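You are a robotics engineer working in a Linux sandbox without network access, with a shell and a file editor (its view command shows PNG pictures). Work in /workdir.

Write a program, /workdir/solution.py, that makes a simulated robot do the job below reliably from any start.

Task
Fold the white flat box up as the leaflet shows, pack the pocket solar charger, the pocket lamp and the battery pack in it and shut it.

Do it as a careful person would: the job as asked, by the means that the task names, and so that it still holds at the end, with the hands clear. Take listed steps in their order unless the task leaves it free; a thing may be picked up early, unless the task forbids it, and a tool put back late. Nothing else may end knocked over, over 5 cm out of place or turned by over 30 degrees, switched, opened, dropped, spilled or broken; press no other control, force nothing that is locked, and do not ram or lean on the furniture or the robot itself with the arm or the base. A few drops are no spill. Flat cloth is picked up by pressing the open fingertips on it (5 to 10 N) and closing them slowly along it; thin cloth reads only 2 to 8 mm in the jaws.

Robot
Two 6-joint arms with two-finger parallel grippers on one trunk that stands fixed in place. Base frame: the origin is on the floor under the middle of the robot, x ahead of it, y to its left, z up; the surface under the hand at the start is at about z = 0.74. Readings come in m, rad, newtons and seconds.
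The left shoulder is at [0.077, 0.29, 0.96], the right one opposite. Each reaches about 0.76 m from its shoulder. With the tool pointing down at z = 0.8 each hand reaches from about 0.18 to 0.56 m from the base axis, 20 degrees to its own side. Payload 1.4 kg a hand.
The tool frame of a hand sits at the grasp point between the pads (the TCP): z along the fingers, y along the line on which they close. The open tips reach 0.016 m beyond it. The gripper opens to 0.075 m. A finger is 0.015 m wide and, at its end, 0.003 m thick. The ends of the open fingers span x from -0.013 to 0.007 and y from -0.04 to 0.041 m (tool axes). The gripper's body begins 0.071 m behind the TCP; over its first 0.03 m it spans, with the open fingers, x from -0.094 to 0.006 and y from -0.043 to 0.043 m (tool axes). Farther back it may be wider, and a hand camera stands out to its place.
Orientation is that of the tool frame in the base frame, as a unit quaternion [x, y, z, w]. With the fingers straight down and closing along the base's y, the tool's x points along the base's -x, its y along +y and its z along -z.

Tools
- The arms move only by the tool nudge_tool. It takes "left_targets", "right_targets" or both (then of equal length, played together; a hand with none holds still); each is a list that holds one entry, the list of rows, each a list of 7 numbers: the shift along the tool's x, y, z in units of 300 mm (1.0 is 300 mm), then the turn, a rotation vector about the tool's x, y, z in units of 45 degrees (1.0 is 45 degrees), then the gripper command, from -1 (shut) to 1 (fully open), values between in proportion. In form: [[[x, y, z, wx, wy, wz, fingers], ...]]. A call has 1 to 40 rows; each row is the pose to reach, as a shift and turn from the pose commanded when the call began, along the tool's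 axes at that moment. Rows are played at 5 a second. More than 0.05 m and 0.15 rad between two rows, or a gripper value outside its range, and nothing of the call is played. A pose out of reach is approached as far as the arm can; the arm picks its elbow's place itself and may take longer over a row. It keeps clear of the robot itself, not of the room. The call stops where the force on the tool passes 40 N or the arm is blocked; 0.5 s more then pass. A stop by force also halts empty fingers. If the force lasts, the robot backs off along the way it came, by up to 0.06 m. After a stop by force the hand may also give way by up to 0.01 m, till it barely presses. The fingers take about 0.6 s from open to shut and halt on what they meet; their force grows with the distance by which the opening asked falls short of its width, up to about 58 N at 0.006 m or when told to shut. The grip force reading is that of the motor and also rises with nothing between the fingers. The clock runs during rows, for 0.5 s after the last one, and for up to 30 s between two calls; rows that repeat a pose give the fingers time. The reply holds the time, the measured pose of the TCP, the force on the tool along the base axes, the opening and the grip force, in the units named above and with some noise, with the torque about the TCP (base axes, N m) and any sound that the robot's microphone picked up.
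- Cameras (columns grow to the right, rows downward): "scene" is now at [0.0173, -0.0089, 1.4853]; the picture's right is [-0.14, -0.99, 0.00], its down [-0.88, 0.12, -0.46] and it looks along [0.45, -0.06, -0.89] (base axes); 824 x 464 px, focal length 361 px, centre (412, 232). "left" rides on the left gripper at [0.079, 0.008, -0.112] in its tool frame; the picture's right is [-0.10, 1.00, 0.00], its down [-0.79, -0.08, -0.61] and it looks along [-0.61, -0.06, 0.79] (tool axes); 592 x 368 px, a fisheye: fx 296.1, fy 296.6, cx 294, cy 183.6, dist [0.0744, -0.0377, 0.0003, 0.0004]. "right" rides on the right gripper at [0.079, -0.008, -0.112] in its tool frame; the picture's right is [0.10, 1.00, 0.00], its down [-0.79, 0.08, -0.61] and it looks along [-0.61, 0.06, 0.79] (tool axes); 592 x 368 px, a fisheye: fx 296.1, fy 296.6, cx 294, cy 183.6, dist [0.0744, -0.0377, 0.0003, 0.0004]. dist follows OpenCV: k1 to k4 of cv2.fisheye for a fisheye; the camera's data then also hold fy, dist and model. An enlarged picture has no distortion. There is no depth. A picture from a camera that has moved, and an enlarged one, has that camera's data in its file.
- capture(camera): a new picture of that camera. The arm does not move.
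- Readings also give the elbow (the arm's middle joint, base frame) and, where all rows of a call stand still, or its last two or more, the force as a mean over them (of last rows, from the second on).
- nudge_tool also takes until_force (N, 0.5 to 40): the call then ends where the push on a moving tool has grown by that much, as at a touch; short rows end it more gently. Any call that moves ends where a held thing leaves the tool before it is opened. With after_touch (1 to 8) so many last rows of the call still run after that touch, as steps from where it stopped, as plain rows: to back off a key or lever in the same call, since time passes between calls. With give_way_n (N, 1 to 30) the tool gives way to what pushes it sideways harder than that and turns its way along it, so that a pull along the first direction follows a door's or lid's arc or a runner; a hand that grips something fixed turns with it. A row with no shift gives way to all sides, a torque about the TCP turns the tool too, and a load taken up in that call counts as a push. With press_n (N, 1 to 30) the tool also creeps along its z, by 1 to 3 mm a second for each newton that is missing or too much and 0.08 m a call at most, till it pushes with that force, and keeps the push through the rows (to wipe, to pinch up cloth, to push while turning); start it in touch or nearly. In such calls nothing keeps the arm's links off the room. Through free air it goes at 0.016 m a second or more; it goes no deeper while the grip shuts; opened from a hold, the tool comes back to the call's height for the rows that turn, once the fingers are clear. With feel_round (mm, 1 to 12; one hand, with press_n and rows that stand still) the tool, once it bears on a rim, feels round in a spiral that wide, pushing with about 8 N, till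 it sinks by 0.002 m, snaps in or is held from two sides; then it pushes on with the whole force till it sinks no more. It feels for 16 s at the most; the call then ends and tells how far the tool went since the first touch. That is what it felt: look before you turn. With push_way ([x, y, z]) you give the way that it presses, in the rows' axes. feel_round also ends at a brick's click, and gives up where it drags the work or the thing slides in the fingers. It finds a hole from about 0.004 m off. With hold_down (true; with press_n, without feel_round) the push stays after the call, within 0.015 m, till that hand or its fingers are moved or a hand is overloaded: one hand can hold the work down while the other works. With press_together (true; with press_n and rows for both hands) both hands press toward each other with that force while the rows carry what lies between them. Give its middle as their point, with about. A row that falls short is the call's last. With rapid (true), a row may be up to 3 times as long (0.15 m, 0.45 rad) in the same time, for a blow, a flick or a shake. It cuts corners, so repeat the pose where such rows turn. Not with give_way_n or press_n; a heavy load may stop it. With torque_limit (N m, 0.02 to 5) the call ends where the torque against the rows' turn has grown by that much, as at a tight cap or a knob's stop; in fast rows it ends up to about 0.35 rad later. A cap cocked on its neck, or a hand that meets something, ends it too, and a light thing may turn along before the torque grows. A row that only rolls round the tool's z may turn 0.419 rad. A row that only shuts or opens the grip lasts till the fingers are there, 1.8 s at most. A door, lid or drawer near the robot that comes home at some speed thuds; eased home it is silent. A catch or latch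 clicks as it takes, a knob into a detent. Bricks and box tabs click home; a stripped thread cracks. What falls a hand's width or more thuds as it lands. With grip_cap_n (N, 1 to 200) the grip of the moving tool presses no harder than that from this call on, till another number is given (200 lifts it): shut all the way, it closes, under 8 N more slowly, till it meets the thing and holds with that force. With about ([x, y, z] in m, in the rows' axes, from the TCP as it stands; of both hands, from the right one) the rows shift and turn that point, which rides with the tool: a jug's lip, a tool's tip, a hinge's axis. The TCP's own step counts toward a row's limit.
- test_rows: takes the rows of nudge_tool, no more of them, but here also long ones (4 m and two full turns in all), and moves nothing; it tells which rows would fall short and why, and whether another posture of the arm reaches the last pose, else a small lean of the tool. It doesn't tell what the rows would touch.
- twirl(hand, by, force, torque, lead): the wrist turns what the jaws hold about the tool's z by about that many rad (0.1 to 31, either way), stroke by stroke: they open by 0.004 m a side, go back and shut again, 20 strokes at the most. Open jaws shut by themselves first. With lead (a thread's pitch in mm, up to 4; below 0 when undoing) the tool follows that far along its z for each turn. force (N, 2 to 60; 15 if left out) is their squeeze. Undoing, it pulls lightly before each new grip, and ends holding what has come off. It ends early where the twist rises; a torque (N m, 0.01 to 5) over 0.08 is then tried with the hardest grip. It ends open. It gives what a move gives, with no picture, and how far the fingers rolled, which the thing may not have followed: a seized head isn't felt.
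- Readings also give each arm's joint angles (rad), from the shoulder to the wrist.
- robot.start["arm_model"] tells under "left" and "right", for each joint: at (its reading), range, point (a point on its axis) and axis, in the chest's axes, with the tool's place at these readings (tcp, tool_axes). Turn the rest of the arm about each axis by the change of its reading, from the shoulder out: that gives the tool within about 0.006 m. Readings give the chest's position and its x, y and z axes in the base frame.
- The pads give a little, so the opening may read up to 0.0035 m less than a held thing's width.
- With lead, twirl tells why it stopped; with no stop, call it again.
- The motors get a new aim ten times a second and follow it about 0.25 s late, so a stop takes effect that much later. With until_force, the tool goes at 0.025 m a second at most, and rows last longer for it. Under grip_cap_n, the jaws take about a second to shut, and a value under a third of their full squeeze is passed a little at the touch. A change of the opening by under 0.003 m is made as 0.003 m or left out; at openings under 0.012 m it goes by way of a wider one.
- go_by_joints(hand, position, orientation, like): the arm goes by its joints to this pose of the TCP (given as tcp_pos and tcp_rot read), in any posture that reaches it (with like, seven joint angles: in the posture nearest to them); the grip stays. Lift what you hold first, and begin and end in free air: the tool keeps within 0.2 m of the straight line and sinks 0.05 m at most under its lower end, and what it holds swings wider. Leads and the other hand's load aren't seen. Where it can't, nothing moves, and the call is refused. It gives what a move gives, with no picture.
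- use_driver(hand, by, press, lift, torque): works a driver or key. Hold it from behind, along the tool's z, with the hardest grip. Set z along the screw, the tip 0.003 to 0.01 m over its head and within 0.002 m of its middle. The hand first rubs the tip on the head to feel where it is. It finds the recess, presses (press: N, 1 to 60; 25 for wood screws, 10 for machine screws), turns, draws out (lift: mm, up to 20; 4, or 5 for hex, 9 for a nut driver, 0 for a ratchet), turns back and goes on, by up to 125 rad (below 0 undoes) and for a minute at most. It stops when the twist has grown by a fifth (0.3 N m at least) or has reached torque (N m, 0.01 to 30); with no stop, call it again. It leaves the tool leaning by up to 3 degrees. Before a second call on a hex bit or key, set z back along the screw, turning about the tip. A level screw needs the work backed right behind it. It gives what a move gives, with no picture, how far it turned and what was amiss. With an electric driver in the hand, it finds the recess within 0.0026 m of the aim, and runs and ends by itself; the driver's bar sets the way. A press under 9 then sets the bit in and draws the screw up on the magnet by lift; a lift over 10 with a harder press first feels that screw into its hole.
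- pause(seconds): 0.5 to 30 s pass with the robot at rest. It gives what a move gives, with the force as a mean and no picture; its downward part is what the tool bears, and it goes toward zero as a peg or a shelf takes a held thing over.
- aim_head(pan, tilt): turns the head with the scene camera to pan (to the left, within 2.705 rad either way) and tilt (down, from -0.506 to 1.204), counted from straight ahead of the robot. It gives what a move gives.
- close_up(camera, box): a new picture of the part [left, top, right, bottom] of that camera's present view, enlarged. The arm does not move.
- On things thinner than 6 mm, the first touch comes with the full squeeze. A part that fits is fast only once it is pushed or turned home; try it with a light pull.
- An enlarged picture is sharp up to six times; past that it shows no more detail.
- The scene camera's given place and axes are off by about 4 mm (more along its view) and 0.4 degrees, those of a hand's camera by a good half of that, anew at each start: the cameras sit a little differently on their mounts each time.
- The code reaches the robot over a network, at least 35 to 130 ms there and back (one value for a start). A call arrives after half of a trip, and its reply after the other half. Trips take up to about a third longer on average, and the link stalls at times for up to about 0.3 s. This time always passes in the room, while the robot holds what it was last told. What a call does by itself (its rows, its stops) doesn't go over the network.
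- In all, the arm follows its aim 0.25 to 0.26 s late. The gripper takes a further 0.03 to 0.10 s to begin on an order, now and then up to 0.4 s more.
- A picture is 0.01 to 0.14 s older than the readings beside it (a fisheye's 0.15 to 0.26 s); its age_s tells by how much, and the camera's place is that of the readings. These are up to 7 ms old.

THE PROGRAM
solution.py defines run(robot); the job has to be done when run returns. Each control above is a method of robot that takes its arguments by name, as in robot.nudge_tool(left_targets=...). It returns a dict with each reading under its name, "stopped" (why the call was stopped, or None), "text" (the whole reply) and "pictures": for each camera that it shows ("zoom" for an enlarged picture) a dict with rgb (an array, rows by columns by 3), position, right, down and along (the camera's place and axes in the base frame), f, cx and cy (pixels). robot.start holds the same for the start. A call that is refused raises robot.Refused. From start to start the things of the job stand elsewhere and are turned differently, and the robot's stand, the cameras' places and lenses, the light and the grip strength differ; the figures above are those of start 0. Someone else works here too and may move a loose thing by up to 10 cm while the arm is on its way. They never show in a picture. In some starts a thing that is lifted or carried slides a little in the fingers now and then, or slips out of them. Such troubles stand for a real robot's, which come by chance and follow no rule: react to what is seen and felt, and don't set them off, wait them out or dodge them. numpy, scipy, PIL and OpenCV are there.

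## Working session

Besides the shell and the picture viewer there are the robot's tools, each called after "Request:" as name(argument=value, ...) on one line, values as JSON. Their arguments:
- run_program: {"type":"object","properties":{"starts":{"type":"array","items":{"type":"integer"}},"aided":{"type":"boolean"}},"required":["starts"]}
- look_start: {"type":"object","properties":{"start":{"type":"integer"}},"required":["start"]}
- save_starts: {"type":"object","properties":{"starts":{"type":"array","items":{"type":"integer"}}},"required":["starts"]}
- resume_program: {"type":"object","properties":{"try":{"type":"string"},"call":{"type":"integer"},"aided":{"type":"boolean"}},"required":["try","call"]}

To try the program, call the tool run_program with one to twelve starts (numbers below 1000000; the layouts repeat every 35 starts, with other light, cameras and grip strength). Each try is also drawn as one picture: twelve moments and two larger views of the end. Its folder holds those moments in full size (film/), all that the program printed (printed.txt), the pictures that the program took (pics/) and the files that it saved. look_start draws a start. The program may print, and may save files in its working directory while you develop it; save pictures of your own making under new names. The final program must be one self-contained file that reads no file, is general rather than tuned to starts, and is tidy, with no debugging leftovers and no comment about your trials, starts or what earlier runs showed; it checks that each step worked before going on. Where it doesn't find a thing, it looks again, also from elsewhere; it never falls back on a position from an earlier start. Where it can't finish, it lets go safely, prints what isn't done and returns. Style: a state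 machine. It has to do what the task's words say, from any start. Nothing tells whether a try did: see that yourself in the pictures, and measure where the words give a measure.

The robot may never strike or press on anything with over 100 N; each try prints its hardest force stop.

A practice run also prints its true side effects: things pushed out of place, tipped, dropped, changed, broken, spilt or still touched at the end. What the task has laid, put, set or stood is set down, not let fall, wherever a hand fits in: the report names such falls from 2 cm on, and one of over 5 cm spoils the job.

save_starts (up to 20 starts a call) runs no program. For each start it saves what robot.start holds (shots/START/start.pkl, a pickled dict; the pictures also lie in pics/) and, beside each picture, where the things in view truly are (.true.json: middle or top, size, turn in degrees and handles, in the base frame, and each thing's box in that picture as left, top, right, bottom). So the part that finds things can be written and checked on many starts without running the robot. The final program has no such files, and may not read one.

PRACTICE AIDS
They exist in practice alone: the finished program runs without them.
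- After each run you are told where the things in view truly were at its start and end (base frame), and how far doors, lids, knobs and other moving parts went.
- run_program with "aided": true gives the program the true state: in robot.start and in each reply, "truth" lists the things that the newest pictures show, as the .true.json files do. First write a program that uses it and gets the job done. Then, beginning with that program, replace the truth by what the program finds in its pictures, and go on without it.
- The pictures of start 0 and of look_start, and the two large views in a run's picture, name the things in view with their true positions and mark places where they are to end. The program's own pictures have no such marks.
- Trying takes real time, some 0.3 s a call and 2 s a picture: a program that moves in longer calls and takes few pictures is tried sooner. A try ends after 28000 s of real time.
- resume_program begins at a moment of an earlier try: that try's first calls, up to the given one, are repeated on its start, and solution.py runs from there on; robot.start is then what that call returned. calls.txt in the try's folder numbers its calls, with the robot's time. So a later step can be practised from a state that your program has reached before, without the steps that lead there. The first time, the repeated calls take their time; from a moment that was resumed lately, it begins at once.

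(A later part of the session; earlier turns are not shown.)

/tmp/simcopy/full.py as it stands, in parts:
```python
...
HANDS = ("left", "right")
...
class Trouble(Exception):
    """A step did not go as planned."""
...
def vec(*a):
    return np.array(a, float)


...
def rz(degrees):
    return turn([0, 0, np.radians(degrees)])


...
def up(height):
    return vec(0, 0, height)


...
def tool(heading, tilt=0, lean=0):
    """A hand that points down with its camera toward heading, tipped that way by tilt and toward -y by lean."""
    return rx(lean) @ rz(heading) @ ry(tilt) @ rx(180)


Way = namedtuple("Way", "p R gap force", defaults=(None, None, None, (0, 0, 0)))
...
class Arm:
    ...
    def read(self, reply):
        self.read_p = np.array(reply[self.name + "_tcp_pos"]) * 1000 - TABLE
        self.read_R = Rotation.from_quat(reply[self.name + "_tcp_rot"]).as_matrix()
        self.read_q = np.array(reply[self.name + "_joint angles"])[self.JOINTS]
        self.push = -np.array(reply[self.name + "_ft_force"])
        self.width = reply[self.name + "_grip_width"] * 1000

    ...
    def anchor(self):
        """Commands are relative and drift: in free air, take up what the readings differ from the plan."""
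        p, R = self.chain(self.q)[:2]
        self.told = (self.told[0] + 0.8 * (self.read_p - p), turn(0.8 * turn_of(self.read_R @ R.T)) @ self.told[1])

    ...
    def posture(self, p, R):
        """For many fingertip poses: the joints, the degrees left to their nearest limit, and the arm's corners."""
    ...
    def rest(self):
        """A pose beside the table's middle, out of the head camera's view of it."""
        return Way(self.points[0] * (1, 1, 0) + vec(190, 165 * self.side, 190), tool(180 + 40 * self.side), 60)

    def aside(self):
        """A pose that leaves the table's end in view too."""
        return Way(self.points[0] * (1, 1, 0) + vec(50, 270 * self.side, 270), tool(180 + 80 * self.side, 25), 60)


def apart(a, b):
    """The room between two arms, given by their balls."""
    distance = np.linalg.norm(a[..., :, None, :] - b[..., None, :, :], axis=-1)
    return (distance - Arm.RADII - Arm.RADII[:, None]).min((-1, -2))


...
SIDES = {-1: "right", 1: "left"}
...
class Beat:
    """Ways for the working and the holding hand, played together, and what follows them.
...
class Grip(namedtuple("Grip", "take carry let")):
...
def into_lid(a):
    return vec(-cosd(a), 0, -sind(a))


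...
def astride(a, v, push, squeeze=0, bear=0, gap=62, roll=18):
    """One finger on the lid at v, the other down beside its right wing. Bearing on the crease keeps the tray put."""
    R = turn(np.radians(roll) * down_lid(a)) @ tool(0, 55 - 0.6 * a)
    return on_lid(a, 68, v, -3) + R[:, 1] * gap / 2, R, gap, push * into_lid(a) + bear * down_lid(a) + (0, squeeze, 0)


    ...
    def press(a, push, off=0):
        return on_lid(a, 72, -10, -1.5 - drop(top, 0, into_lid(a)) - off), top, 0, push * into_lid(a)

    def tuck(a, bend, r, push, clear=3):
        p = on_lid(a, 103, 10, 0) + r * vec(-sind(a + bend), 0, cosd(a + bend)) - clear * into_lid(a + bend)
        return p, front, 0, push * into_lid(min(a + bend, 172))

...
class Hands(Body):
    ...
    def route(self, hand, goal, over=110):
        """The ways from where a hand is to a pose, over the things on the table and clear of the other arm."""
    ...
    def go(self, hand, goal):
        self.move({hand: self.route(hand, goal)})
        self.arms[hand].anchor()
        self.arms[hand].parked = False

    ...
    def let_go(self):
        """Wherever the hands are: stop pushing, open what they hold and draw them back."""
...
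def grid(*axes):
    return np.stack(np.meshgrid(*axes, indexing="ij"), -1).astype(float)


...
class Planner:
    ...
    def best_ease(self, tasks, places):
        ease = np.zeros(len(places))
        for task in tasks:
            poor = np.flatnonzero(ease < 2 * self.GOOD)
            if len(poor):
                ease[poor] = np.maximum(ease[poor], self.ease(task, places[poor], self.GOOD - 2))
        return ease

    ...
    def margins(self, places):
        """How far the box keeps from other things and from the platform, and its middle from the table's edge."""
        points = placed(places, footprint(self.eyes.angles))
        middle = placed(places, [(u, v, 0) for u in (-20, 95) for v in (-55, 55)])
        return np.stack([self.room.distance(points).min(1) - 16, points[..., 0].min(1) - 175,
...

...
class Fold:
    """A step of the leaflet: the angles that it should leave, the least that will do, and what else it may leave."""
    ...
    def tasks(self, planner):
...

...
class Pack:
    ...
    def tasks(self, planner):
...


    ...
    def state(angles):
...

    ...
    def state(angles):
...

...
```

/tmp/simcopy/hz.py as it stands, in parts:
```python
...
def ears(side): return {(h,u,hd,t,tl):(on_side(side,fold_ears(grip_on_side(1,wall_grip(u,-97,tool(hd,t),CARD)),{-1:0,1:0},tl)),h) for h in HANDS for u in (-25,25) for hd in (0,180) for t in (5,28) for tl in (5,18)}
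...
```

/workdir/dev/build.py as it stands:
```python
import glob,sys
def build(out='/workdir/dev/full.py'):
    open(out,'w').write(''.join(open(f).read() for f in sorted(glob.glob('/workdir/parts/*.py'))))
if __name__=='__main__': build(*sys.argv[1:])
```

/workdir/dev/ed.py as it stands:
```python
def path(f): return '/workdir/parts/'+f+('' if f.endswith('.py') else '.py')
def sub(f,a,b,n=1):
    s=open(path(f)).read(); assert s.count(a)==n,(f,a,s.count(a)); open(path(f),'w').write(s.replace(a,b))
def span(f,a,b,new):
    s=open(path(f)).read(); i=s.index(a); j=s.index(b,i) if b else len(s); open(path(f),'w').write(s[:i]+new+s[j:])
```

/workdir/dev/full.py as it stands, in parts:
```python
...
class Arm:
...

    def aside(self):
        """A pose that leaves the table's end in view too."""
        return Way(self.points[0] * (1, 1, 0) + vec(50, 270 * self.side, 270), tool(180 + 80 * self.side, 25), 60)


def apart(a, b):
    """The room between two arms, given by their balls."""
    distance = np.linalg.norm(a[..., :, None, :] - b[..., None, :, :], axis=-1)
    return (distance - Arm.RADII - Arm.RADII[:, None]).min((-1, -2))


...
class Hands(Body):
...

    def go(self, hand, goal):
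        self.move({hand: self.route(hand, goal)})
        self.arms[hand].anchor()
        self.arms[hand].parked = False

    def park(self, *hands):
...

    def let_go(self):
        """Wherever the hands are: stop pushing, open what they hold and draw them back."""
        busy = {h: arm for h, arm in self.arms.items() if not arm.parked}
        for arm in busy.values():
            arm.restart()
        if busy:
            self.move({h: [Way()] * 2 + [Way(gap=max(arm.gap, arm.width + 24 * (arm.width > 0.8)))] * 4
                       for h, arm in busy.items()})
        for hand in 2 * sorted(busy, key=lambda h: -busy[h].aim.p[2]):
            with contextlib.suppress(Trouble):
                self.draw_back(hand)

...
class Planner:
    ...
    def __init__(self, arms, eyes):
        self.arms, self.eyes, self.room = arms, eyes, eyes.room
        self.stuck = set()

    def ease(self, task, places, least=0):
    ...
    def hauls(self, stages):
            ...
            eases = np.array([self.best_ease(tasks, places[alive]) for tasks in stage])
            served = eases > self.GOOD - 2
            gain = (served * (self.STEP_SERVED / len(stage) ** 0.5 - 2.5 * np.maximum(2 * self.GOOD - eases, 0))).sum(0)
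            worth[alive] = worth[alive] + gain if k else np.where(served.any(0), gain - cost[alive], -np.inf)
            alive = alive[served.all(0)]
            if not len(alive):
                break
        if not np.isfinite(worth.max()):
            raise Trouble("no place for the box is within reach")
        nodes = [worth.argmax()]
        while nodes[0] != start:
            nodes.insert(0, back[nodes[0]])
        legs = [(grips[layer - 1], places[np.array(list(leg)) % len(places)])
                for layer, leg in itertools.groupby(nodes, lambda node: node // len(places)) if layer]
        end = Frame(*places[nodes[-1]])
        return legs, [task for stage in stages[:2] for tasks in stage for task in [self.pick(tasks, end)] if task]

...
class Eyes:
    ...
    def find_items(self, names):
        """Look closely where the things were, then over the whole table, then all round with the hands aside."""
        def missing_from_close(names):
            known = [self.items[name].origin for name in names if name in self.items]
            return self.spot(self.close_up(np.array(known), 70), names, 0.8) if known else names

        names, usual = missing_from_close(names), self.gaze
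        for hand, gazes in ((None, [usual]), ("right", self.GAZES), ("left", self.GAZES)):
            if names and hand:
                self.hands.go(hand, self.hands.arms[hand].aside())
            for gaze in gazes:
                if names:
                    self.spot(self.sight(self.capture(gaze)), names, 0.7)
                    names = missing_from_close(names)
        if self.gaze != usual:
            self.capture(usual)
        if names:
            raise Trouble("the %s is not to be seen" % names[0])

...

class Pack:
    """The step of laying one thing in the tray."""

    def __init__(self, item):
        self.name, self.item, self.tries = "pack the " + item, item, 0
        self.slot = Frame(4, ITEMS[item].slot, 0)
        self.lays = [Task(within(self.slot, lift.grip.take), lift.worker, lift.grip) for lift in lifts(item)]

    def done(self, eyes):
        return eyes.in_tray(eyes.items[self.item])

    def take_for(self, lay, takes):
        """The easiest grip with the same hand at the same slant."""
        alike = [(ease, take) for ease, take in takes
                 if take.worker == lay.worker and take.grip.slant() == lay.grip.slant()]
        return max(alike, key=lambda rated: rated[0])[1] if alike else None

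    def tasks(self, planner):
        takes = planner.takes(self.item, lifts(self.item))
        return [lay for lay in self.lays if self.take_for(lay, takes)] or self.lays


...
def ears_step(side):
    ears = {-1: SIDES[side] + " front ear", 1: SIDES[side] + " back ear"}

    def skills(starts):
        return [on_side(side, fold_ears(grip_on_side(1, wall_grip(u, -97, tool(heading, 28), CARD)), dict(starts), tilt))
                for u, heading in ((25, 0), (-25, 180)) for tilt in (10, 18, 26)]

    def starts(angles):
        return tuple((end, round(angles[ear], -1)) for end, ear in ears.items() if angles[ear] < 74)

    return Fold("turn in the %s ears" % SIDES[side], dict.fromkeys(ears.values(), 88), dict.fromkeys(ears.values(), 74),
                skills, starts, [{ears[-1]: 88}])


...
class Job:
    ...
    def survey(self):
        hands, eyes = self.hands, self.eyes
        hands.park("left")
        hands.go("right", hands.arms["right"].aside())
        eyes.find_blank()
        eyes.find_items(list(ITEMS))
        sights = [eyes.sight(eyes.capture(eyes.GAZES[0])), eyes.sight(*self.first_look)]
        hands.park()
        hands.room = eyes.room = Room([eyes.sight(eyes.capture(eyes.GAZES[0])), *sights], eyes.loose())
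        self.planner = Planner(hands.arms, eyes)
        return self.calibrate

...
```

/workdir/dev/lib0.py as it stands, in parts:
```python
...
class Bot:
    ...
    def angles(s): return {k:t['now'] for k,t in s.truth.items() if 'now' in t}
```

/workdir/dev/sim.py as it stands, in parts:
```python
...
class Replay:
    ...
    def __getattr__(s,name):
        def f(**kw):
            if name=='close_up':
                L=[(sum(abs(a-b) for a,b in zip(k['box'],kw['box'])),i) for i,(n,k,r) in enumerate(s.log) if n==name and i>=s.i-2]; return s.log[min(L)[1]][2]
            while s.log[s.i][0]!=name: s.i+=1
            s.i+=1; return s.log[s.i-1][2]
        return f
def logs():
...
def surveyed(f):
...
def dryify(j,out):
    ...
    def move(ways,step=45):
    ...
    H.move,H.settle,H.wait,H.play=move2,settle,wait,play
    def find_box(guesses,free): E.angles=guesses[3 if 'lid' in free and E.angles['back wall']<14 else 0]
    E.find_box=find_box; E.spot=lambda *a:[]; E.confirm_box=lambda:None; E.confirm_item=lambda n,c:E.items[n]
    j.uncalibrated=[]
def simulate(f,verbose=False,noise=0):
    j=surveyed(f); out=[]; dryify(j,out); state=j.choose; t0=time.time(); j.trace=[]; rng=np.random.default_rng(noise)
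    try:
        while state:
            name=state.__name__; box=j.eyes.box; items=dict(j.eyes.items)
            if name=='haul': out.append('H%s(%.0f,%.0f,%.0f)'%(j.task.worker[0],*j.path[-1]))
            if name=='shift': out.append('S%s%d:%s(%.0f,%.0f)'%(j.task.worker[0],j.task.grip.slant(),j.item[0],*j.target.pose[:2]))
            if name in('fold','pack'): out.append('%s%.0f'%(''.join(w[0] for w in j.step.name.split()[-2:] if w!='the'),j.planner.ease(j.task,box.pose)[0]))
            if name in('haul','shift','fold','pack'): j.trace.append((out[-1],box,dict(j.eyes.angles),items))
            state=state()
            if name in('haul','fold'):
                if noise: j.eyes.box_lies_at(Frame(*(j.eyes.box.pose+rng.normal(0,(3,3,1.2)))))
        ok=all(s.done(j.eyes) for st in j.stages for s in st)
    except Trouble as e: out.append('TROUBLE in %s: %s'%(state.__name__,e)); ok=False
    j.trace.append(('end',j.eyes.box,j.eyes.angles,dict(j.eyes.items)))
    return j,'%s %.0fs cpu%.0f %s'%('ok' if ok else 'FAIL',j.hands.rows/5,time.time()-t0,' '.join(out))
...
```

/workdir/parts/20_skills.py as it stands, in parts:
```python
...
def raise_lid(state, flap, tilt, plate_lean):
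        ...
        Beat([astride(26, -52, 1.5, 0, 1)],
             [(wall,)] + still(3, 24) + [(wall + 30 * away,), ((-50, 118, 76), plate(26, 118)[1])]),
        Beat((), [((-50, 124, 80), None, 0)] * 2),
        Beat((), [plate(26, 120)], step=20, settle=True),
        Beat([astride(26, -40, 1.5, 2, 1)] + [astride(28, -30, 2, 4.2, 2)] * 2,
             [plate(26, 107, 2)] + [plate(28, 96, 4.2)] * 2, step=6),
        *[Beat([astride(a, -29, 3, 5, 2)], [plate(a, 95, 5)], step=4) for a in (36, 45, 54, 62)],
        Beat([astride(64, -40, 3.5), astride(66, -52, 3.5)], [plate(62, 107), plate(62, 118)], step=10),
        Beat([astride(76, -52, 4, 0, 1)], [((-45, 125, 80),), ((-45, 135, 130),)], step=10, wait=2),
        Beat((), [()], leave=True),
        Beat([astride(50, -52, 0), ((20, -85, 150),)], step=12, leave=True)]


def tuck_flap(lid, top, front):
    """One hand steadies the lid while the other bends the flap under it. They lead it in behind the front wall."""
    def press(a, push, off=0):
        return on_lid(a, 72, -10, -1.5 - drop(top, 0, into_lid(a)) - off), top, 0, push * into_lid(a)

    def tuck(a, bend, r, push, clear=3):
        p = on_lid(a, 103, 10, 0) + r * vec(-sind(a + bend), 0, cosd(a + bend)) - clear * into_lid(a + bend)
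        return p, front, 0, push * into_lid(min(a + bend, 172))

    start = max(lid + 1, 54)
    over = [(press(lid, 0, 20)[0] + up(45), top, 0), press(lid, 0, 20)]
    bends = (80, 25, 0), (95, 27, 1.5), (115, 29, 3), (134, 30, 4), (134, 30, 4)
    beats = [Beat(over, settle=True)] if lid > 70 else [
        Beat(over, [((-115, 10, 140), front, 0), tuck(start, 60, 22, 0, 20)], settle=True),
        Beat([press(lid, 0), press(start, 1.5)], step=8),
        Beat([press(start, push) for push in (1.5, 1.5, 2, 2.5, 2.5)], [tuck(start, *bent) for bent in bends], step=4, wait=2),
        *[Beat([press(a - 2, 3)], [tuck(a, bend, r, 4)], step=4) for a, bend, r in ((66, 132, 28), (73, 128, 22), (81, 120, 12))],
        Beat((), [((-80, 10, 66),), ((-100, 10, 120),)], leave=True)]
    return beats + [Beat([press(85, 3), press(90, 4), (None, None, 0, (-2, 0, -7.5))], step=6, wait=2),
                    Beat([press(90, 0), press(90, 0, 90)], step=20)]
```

```bash
cd /workdir/dev; cat > t0.py <<'EOF'
from ed import *
sub('10_base','vec(50, 270 * self.side, 270), tool(180 + 80 * self.side, 25), 60)','vec(70, 270 * self.side, 320), tool(180 + 80 * self.side, 25), 60)')
sub('25_play','''    def go(self, hand, goal):
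        self.move({hand: self.route(hand, goal)})
''','''    def go(self, hand, goal):
        """A hand that comes from high up or goes there stays high on its way, over things not yet seen."""
        high = max(goal.p[2], self.arms[hand].aim.p[2]) > 310
        self.move({hand: self.route(hand, goal, 300 if high else 110)})
''')
sub('20_skills','''Beat([astride(76, -52, 4, 0, 1)], [((-45, 125, 80),), ((-45, 135, 130),)], step=10, wait=2)''','''Beat([astride(74, -52, 4, 0, 1)], [((-45, 125, 80),), ((-45, 135, 130),)], step=10, wait=3)''')
sub('20_skills','if lid > 70 else [','if lid > 76 else [')
sub('20_skills','''*[Beat([press(a - 2, 3)], [tuck(a, bend, r, 4)], step=4) for a, bend, r in ((66, 132, 28), (73, 128, 22), (81, 120, 12))],''','''*[Beat([press(a - 2, 3)], [tuck(a, bend, r, 4)], step=4)
          for a, bend, r in ((66, 132, 28), (73, 128, 22), (81, 120, 12))],''')
sub('20_skills','''        return p, front, 0, push * into_lid(min(a + bend, 172))''','''        return np.maximum(p, (-np.inf, 0, 55)), front, 0, push * into_lid(min(a + bend, 172))''')
EOF
python3 t0.py; python3 build.py; sed -n '/^class Calibration/,$p' ../parts/28_view.py | sed -n '/def poses/,/def add/p'; cat > t0.py <<'EOF'
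from sim import *
j=surveyed(logs()[22]); P=j.planner; E=j.eyes
for h,a in j.hands.arms.items():
    for w in (a.aside(),a.rest()._replace(p=a.rest().p*(1,1,0)+up(300))): print(h,a.posture(w.p,w.R)[1])
places=grid(np.arange(220,640,20),np.arange(-460,260,20),np.arange(-180,180,10)).reshape(-1,3)
for st in j.stages:
    for step in st:
        m=P.margins(places); ok=(m>=0).all(1); ok2=(m>=(-8,-25,-12)).all(1)
        e=P.best_ease(step.tasks(P),places[ok2]); good=e>3
        print(step.name,ok.sum(),(good&ok[ok2]).sum(),good.sum(),sorted(set(places[ok2][good&ok[ok2]][:,2].astype(int).tolist())))
    for step in st:
        if not step.item: E.angles={**E.angles,**step.result}
EOF
python3 t0.py
```

```text
    def poses(self, box, room, other, count=9):
        """Poses that show much of the blank and together tell the most about the errors, nearest first."""
        draw, arm = np.random.default_rng(0).uniform, self.arm
        p = box.origin + draw((-250, -330, 80), (200, 330, 170), (12000, 3))
        R = Rotation.from_euler("XZY", draw((-45, 0, -15), (45, 360, 45), p.shape), True).as_matrix() @ rx(180)
        q, joints, corners = arm.posture(p, R)
        balls = arm.balls(p, R, 0, corners)
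        good = np.flatnonzero((joints > 6) & (room.clearance(balls) > 35) & (balls[..., 2].min(1) > 60))
        good = good[apart(balls[good], other) > 50]
        rim = (box.outer(RIM[::8]) - p[good, None]) @ R[good]
        pixels = self.lens.pixels(rim)
        seen = self.lens.shows(pixels, 15) & (sample(self.hidden, pixels) == 0)
        good = good[np.argsort(-(seen * np.minimum(1, 330 / np.linalg.norm(rim - self.lens.place, axis=-1)) ** 2).sum(1))[:120]]
        slopes = {i: np.array([self.miss(q[i], e, *self.camera(q[i], np.zeros(18))) for e in np.diag(self.DOUBT / 100)])
                  * 100 / self.SCATTER for i in good}
        known, chosen = np.eye(18), []
        while slopes and len(chosen) < count:
            chosen.append(max(slopes, key=lambda i: np.linalg.slogdet(known + slopes[i] @ slopes[i].T)[1]))
            slope = slopes.pop(chosen[-1])
            known += slope @ slope.T
        here = arm.q
        while chosen:
            i = min(chosen, key=lambda i: abs(q[i] - here).max())
            here = q[i]
            chosen.remove(i)
            yield Way(p[i], R[i], 0)

    def view(self, picture):
        """The picture from where the camera truly was, and the joints' readings at that time."""
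        view = View(picture)
        R = view.axes @ self.lens.axes.T
        q = self.arm.inverse(view.place - R @ (self.lens.place + TIP), R, self.arm.read_q)[0]
        return view.at(*self.camera(q, self.arm.errors)), q

    def add(self, picture, box):
left 15.631862374292043
left -5.388874911027266
right 15.631862374292043
right -5.38887491102729
fold up the right side 1007 34 66 [-20, -10, 0, 10]
fold up the left side 1007 21 33 [-180, 150, 160, 170]
turn in the right ears 1116 13 35 [-140, -130]
turn in the left ears 1116 0 2 []
roll the front wall over and lock it 1146 27 41 [-100, -90, -80, 70, 80, 90]
bend up the right wing 2231 269 403 [-80, -60, -50, -40, -30, -20, -10, 0, 10, 20, 30, 110, 120, 130, 140, 150, 160, 170]
bend up the left wing 2231 143 197 [-40, -30, -20, -10, 0, 10, 20, 30, 40, 50, 60, 70, 80, 90]
bend up the flap 2231 138 247 [-120, -110, -100, -90, -80, -70, -60, 40, 50, 60, 70, 80]
pack the solar charger 2727 2610 3666 [-180, -170, -160, -150, -140, -130, -120, -110, -100, -90, -80, -70, -60, -50, -40, -30, -20, -10, 0, 10, 20, 30, 40, 50, 60, 70, 80, 90, 100, 110, 120, 130, 140, 150, 160, 170]
pack the lamp 2727 2676 3786 [-180, -170, -160, -150, -140, -130, -120, -110, -100, -90, -80, -70, -60, -50, -40, -30, -20, -10, 0, 10, 20, 30, 40, 50, 60, 70, 80, 90, 100, 110, 120, 130, 140, 150, 160, 170]
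pack the battery pack 2727 2610 3637 [-180, -170, -160, -150, -140, -130, -120, -110, -100, -90, -80, -70, -60, -50, -40, -30, -20, -10, 0, 10, 20, 30, 40, 50, 60, 70, 80, 90, 100, 110, 120, 130, 140, 150, 160, 170]
shut the lid 2727 26 37 [40, 50, 60, 70, 80]
```

```bash
cd /workdir/dev; tail -2 /tmp/sim.txt | cut -c1-300; cat > t0.py <<'EOF'
from ed import *
span('10_base','    def aside(self):','def apart(','''    def aside(self, swing):
        """A pose over the tallest things, swung outward so that the table's end is in view too."""
        return Way(self.points[0] * (1, 1, 0) + rz(swing * self.side) @ vec(280, 0, 320), tool(180 + swing * self.side, 25), 60)


''')
span('25_play','    def go(self, hand, goal):','    def let_go(','''    def go(self, hand, goal):
        self.move({hand: self.route(hand, goal)})
        self.arms[hand].anchor()
        self.arms[hand].parked = False

    def stand_aside(self, hand):
        for swing in (35, 78):
            self.go(hand, self.arms[hand].aside(swing))

    def park(self, *hands):
        for hand in hands or HANDS:
            arm = self.arms[hand]
            if arm.aim.p[2] > 310:
                self.go(hand, arm.aside(40))
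            if not arm.parked:
                self.go(hand, arm.rest())
                arm.parked = True

''')
sub('40_see','self.hands.go(hand, self.hands.arms[hand].aside())','self.hands.stand_aside(hand)')
sub('50_job','hands.go("right", hands.arms["right"].aside())','hands.stand_aside("right")')
sub('50_job','''class Pack:''','''class Pair(Fold):
    """A fold of two panels. If no place for the box serves both, they are folded one at a time."""

    def tasks(self, planner):
        both = self.state(planner.eyes.angles)
        return sum((self.variants((one,)) for one in both), []) if planner.cornered else self.variants(both)


class Pack:''')
sub('50_job','''    return Fold("turn in the %s ears" % SIDES[side], dict.fromkeys(ears.values(), 88), dict.fromkeys(ears.values(), 74),
                skills, starts, [{ears[-1]: 88}])''','''    return Pair("turn in the %s ears" % SIDES[side], dict.fromkeys(ears.values(), 88), dict.fromkeys(ears.values(), 74),
                skills, starts, [{ear: 88} for ear in ears.values()])''')
sub('30_plan','        self.stuck = set()\n','        self.stuck, self.cornered = set(), False\n')
sub('30_plan','''            raise Trouble("no place for the box is within reach")''','''            self.cornered = True
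            raise Trouble("no place for the box is within reach")''')
s=open('sim.py').read()
s=s.replace("            state=state()\n","""            try: state=state()
            except Trouble as e:
                if name!='choose' or 'cornered' in out: raise
                out.append('cornered')
""")
s=s.replace("def find_box(guesses,free): E.angles=guesses[3 if 'lid' in free and E.angles['back wall']<14 else 0]","""def find_box(guesses,free):
        k=3 if 'lid' in free and E.angles['back wall']<14 else 0
        if free and isinstance(j.step,Pair) and j.planner.cornered and len(j.step.state(E.angles))==2: k=2+j.step.tasks(j.planner).index(j.task)//12
        E.angles=guesses[k]""")
s=s.replace("            while s.log[s.i][0]!=name: s.i+=1\n","            if name=='nudge_tool' and s.log[s.i][0]!=name: return [r for n,k,r in s.log[:s.i] if n==name][-1]\n            while s.log[s.i][0]!=name: s.i+=1\n")
open('sim.py','w').write(s)
EOF
python3 t0.py; python3 build.py; N=1 python3 sim.py 22 33 | cut -c1-400
```

```text
31 ok 751s cpu33 Hr(459,-145,162) rs14 ls12 Hr(435,-118,-147) re13 Sr15:s(380,-440) Hr(413,-138,123) le12 li4 rw20 Hr(364,-141,64) lw7 Sl30:b(620,140) f20 sc20 l9 bp20 Hr(435,-102,64) l12 l12
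32 ok 791s cpu36 Sr15:s(460,-580) Sl0:l(320,100) Hr(476,-162,151) ls14 Sr42:b(480,-440) rs18 Hr(432,-135,-147) re11 Sr0:l(320,-440) Hr(430,-35,123) le17 li7 rw17 Hr(441,-38,73) lw9 f20 sc20 l20 bp20 l12 l12multiprocessing.pool.RemoteTraceback: 
"""
Traceback (most recent call last):
  File "/workdir/dev/sim.py", line 85, in one
    j,txt=simulate(logs()[a[0]],noise=a[1]); film(j,'/workdir/pics/plan%d.png'%a[0]); return '%d %s'%(a[0],txt)
          ~~~~~~~~^^^^^^^^^^^^^^^^^^^^^^^^^
  File "/workdir/dev/sim.py", line 62, in simulate
    try: state=state()
               ~~~~~^^
  File "/workdir/dev/full.py", line 2057, in inspect
    sight = eyes.find_box(guesses, free)
  File "/workdir/dev/sim.py", line 49, in find_box
    if free and isinstance(j.step,Pair) and j.planner.cornered and len(j.step.state(E.angles))==2: k=2+j.step.tasks(j.planner).index(j.task)//12
                                                                                                       ~~~~~~~~~~~~~~~~~~~~~~~~~~~~~^^^^^^^^
ValueError: None is not in list
"""

The above exception was the direct cause of the following exception:

Traceback (most recent call last):
  File "/workdir/dev/sim.py", line 90, in <module>
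    for t in p.imap(one,[(k,noise) for k in (list(map(int,sys.argv[1:])) or logs())]): print(t,flush=True)
             ~~~~~~^^^^^^^^^^^^^^^^^^^^^^^^^^^^^^^^^^^^^^^^^^^^^^^^^^^^^^^^^^^^^^^^^^
ValueError: None is not in list
```

```bash
cd /workdir; cat parts/50_job.py
```

```text
# ---------------------------------------------------------------------------------------------------- the steps

class Fold:
    """A step of the leaflet: the angles that it should leave, the least that will do, and what else it may leave."""

    item = None

    def __init__(self, name, result, least, skills, state=lambda angles: None, mishaps=()):
        self.name, self.result, self.least, self.state, self.mishaps = name, result, least, state, mishaps
        self.variants = functools.lru_cache(None)(lambda state: tasks_of(skills(state)))
        self.tries = 0

    def done(self, eyes):
        return all(eyes.angles[panel] >= angle for panel, angle in self.least.items())

    def tasks(self, planner):
        return self.variants(self.state(planner.eyes.angles))

    def outcomes(self, angles):
        return [{**angles, **change} for change in (self.result, {}, *self.mishaps)]


class Lock(Fold):
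    """A fold that is only done once its tabs have clicked."""

    def done(self, eyes):
        return super().done(eyes) and eyes.hands.clicked


class Pair(Fold):
    """A fold of two panels. If no place for the box serves both, they are folded one at a time."""

    def tasks(self, planner):
        both = self.state(planner.eyes.angles)
        return sum((self.variants((one,)) for one in both), []) if planner.cornered else self.variants(both)


class Pack:
    """The step of laying one thing in the tray."""

    def __init__(self, item):
        self.name, self.item, self.tries = "pack the " + item, item, 0
        self.slot = Frame(4, ITEMS[item].slot, 0)
        self.lays = [Task(within(self.slot, lift.grip.take), lift.worker, lift.grip) for lift in lifts(item)]

    def done(self, eyes):
        return eyes.in_tray(eyes.items[self.item])

    def take_for(self, lay, takes):
        """The easiest grip with the same hand at the same slant."""
        alike = [(ease, take) for ease, take in takes
                 if take.worker == lay.worker and take.grip.slant() == lay.grip.slant()]
        return max(alike, key=lambda rated: rated[0])[1] if alike else None

    def tasks(self, planner):
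        takes = planner.takes(self.item, lifts(self.item))
        return [lay for lay in self.lays if self.take_for(lay, takes)] or self.lays


def side_step(side):
    wall, *ears = (SIDES[side] + part for part in (" side", " front ear", " back ear"))

    def skills(flat):
        return [on_side(side, fold_side(heading, tilt, holder, flat))
                for heading, holder in ((0, 0), (0, -90), (180, 90), (180, 180)) for tilt in (12, 24, 36)]

    return Fold("fold up the " + wall, {wall: 82, **dict.fromkeys(ears, -12)}, {wall: 71, **dict.fromkeys(ears, -45)},
                skills, lambda angles: angles[wall] < 14, [{wall: 25}])


def ears_step(side):
    ears = {-1: SIDES[side] + " front ear", 1: SIDES[side] + " back ear"}

    def skills(starts):
        return [on_side(side, fold_ears(grip_on_side(1, wall_grip(u, -97, tool(heading, 28), CARD)), dict(starts), tilt))
                for u, heading in ((25, 0), (-25, 180)) for tilt in (10, 18, 26)]

    def starts(angles):
        return tuple((end, round(angles[ear], -1)) for end, ear in ears.items() if angles[ear] < 74)

    return Pair("turn in the %s ears" % SIDES[side], dict.fromkeys(ears.values(), 88), dict.fromkeys(ears.values(), 74),
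                skills, starts, [{ear: 88} for ear in ears.values()])


def front_step():
    def skills(state):
        return [on_side(side, roll_front(*state, wall_grip(20, -97, tool(0, 28), CARD), tilt, tool(*press)))
                for side in SIDES for tilt in (-5, 8, 20) for press in ((-90, 5), (90, 5), (-90, 14))]

    def state(angles):
        wall, bend = angles["front wall"], angles["wall top"] + angles["inner wall"]
        return (0, 0) if wall + bend < 18 else (4 * round(wall / 4), 6 * round(bend / 6))

    def front(*angles):
        return dict(zip(("front wall", "wall top", "inner wall"), angles))

    locked = {**front(89, 88, 91), **{name + part: 89 for name in SIDES.values() for part in (" side", " front ear")}}
    return Lock("roll the front wall over and lock it", locked, front(80, 45, 45), skills, state,
                [front(*angles) for angles in ((51, 51, 62), (45, 0, 0), (52, 50, 12), (89, 6, 136), (20, 5, 35))])


def wing_step(side):
    def skills(_):
        return [on_side(side, fold_edge(wall_grip(-53, -60, tool(*holder), DOUBLE_WALL), Frame(165, -92, 0), 102, *worker))
                for holder in itertools.product((90, -90), (5, 28)) for worker in itertools.product((0, 180), (5, 20, 35))]

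    wing = SIDES[side] + " wing"
    return Fold("bend up the " + wing, {wing: 55}, {wing: 40}, skills)


def flap_step():
    def skills(_):
        return [fold_edge(wall_grip(-53, v, tool(*holder), DOUBLE_WALL), Frame(204.6, 0, 90), 140, *worker)
                for v in (-60, 60) for holder in itertools.product((90, -90), (5, 28))
                for worker in itertools.product((0, 180), (5, 20, 35))]

    return Fold("bend up the flap", {"flap": 78}, {"flap": 62}, skills)


def lid_step():
    def skills(state):
        name, angle = state
        if name == "wings in":
            variants = [tuck_flap(angle, ry(lean) @ tool(-90, tilt), ry(-front_lean) @ tool(-90, front_tilt))
                        for lean, tilt, front_lean, front_tilt in itertools.product((18, 36), (10, 28), (48, 38), (-8, 6))]
        else:
            variants = [raise_lid(name, angle, tilt, plate_lean)
                        + to_follow(tuck_flap(50, ry(36) @ tool(-90, 28), ry(-48) @ tool(-90, front_tilt)))
                        for tilt, front_tilt, plate_lean in itertools.product((20, 28, 35), (-8, 6), (42, 48))]
        return [on_side(side, beats) for side in SIDES for beats in variants]

    def state(angles):
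        back, slope = angles["back wall"], angles["back wall"] + angles["lid"] - 90
        if back < 14:
            return "open", 2 * round(angles["flap"] / 2) if angles["flap"] > 60 else 78
        return ("half raised", 0) if back < 55 else ("raised", 0) if slope < 42 else ("wings in", 2 * round(slope / 2))

    def lid(back, top, wings, flap):
        return {"back wall": back, "lid": top, "left wing": wings, "right wing": wings, "flap": flap}

    return Fold("shut the lid", lid(90, 90, 87, 90), {"back wall": 80, "lid": 81}, skills, state,
                [lid(83, 66, 87, 70), lid(83, 54, 87, 78), lid(73, 31, 50, 76), lid(60, 10, 55, 76), lid(25, 0, 55, 78)])


def make_stages():
    """The leaflet's order. The steps within a stage may come in any order."""
    return [[side_step(side) for side in SIDES], [ears_step(side) for side in SIDES], [front_step()],
            [wing_step(side) for side in SIDES] + [flap_step()], [Pack(item) for item in ITEMS], [lid_step()]]


# ---------------------------------------------------------------------------------------------------- the job

class Job:
    """The state machine. Each state does one thing and returns the next state."""

    MOST_TRIES, MOST_TROUBLES, MOST_MOVES = 7, 20, 60
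    CARRY = 84

    def __init__(self, robot):
        self.hands = Hands(robot)
        self.eyes, self.planner, self.stages = Eyes(self.hands), None, make_stages()
        self.calibrations = {h: Calibration(arm, robot.start["pictures"][h]) for h, arm in self.hands.arms.items()}
        self.first_look = robot.start["pictures"]["scene"], self.hands.figures()
        self.uncalibrated = list(HANDS)
        self.step = self.task = self.path = self.item = self.target = None
        self.expected, self.troubles, self.moves = None, 0, 0

    def run(self):
        state = self.survey
        while state:
            try:
                state = state()
            except Trouble as trouble:
                print("While in '%s': %s." % (state.__name__, trouble))
                self.troubles += 1
                if self.task:
                    self.task.failures += 1
                state = None if state == self.give_up else self.recover
        undone = [step.name for stage in self.stages for step in stage if not (self.planner and step.done(self.eyes))]
        print("Not done: %s." % "; ".join(undone) if undone else "The box is folded, packed and shut.")

    def survey(self):
        hands, eyes = self.hands, self.eyes
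        hands.park("left")
        hands.stand_aside("right")
        eyes.find_blank()
        eyes.find_items(list(ITEMS))
        sights = [eyes.sight(eyes.capture(eyes.GAZES[0])), eyes.sight(*self.first_look)]
        hands.park()
        hands.room = eyes.room = Room([eyes.sight(eyes.capture(eyes.GAZES[0])), *sights], eyes.loose())
        self.planner = Planner(hands.arms, eyes)
        return self.calibrate

    def calibrate(self):
        """One hand looks at the flat blank from many sides, to learn where its readings are wrong."""
        hands, hand, box = self.hands, self.uncalibrated[0], self.eyes.box
        calibration = self.calibrations[hand]
        calibration.forget()
        for way in calibration.poses(box, hands.room, hands.arms[OTHER[hand]].figure()):
            hands.go(hand, way)
            hands.move({hand: [Way(), Way()]})
            calibration.add(hands.call("capture", camera=hand)["pictures"][hand], box)
        following = self.inspect()
        if abs(self.eyes.box.outer(RIM) - box.outer(RIM)).max() > 8:
            raise Trouble("the box has moved")
        if len(calibration.sightings) < 5:
            raise Trouble("the %s hand saw too little of the box" % hand)
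        self.uncalibrated.pop(0)
        return following if self.uncalibrated else self.choose

    def inspect(self):
        """Draw the hands back, and see how the box is folded and where everything lies."""
        eyes, self.task = self.eyes, None
        self.hands.park()
        guesses, free = self.expected or ([eyes.angles], [])
        sight = eyes.find_box(guesses, free)
        self.expected = None
        if eyes.angles["back wall"] < 14:
            missing = eyes.spot(sight, ITEMS, 0.8)
            if missing:
                eyes.find_items(missing)
                self.hands.park()
        return self.calibrate if self.uncalibrated else self.choose

    def choose(self):
        """Take the next step where the box lies. Else haul the box first, and before either move things out of the way."""
        eyes, planner = self.eyes, self.planner
        while len(self.stages) > 2 and all(step.done(eyes) for step in self.stages[0]):
            eyes.angles.update(*[step.result for step in self.stages.pop(0) if isinstance(step, Lock)])
        stages = [steps for steps in ([step for step in stage if not step.done(eyes)] for stage in self.stages) if steps]
        self.moves += 1
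        if not stages:
            return None
        if self.moves > self.MOST_MOVES or any(step.tries >= self.MOST_TRIES for step in stages[0]):
            return self.give_up
        doable = [step for step in stages[0] if not step.item or planner.takes(step.item, lifts(step.item))]
        for name in planner.far_things() + ([] if doable else [step.item for step in stages[0]]):
            if self.plan_shift(name, [], []):
                return self.shift
        options = [(step, task) for step in doable for task in [planner.pick(step.tasks(planner), eyes.box)] if task]
        if options:
            self.step, task = min(options, key=lambda option: len(planner.touched(option[1], eyes.box)))
            legs, tasks = [], [task] + [task for _, task in options]
        else:
            stages[0] = doable or stages[0]
            legs, tasks = planner.hauls([[step.tasks(planner) for step in stage] for stage in stages])
        for name in planner.in_the_way(legs, tasks):
            if name not in planner.stuck:
                return self.shift if self.plan_shift(name, legs, tasks) else self.choose
        if legs:
            self.task, self.path = legs[0]
            return self.haul
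        self.task = tasks[0]
        self.step.tries += 1
        return self.pack if self.step.item else self.fold

    def plan_shift(self, name, legs, tasks):
        planner = self.planner
        found = name not in planner.stuck and planner.shift(name, planner.sweep(legs, tasks, self.eyes.box))
        if found:
            self.item, (self.task, self.target) = name, found
        return found

    def fold(self):
        self.hands.clicked = False
        self.expected = self.step.outcomes(self.eyes.angles), list(self.step.least)
        self.hands.play(within(self.eyes.box, self.task.beats), self.task.worker, self.eyes.confirm_box)
        return self.inspect

    def haul(self):
        hands, eyes, hand, grip = self.hands, self.eyes, self.task.worker, self.task.grip
        hands.play(within(eyes.box, grip.take), hand, eyes.confirm_box)
        hands.move({hand: [Frame(*pose).ways([grip.carry])[0] for pose in fine_path(self.path)]})
        eyes.box_lies_at(Frame(*self.path[-1]))
        hands.play(within(eyes.box, grip.let), hand)
        self.planner.stuck.clear()
        return self.inspect

    def shift(self):
        self.carry(self.item, self.task, self.task.grip, self.target, lambda: None)
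        self.planner.stuck.clear()
        return self.inspect

    def pack(self):
        step, box = self.step, self.eyes.box
        take = step.take_for(self.task, self.planner.takes(step.item, lifts(step.item)))
        slot = Frame(*box.outer(step.slot.origin)[:2], box.pose[2])
        self.carry(step.item, take, self.task.grip, slot, self.eyes.confirm_box)
        return self.inspect

    def carry(self, name, take, grip, target, check):
        """Take a thing and, if the check passes, set it down at the target, with the grip as it is to be there."""
        hands, hand, (hover, seize) = self.hands, take.worker, take.grip.take
        hands.play(within(self.eyes.items[name], [hover]), hand)
        origin = self.eyes.confirm_item(name, self.calibrations[hand])
        hands.play(within(origin, [Beat(hover.ways[0][-1:]), seize]), hand)
        start, end = (way._replace(p=way.p * (1, 1, 0) + up(self.CARRY))
                      for way in origin.ways([take.grip.carry]) + target.ways([grip.carry]))
        try:
            hands.move({hand: [start]})
            hands.move({hand: hands.route(hand, end, self.CARRY)})
            hands.settle([hand])
            if hands.arms[hand].width < seize.jaws[0]:
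                raise Trouble("the %s has slipped from the fingers" % name)
            check()
        except Trouble:
            if hands.arms[hand].width >= seize.jaws[0]:
                hands.move({hand: hands.route(hand, start, self.CARRY)})
                hands.play(within(origin, take.grip.let), hand)
            raise
        self.eyes.items[name] = target
        hands.play(within(target, grip.let), hand)

    def recover(self):
        if self.troubles > self.MOST_TROUBLES:
            return self.give_up
        self.hands.let_go()
        return self.inspect if self.planner else self.survey

    def give_up(self):
        self.hands.let_go()
        self.hands.park()


def run(robot):
    Job(robot).run()
```

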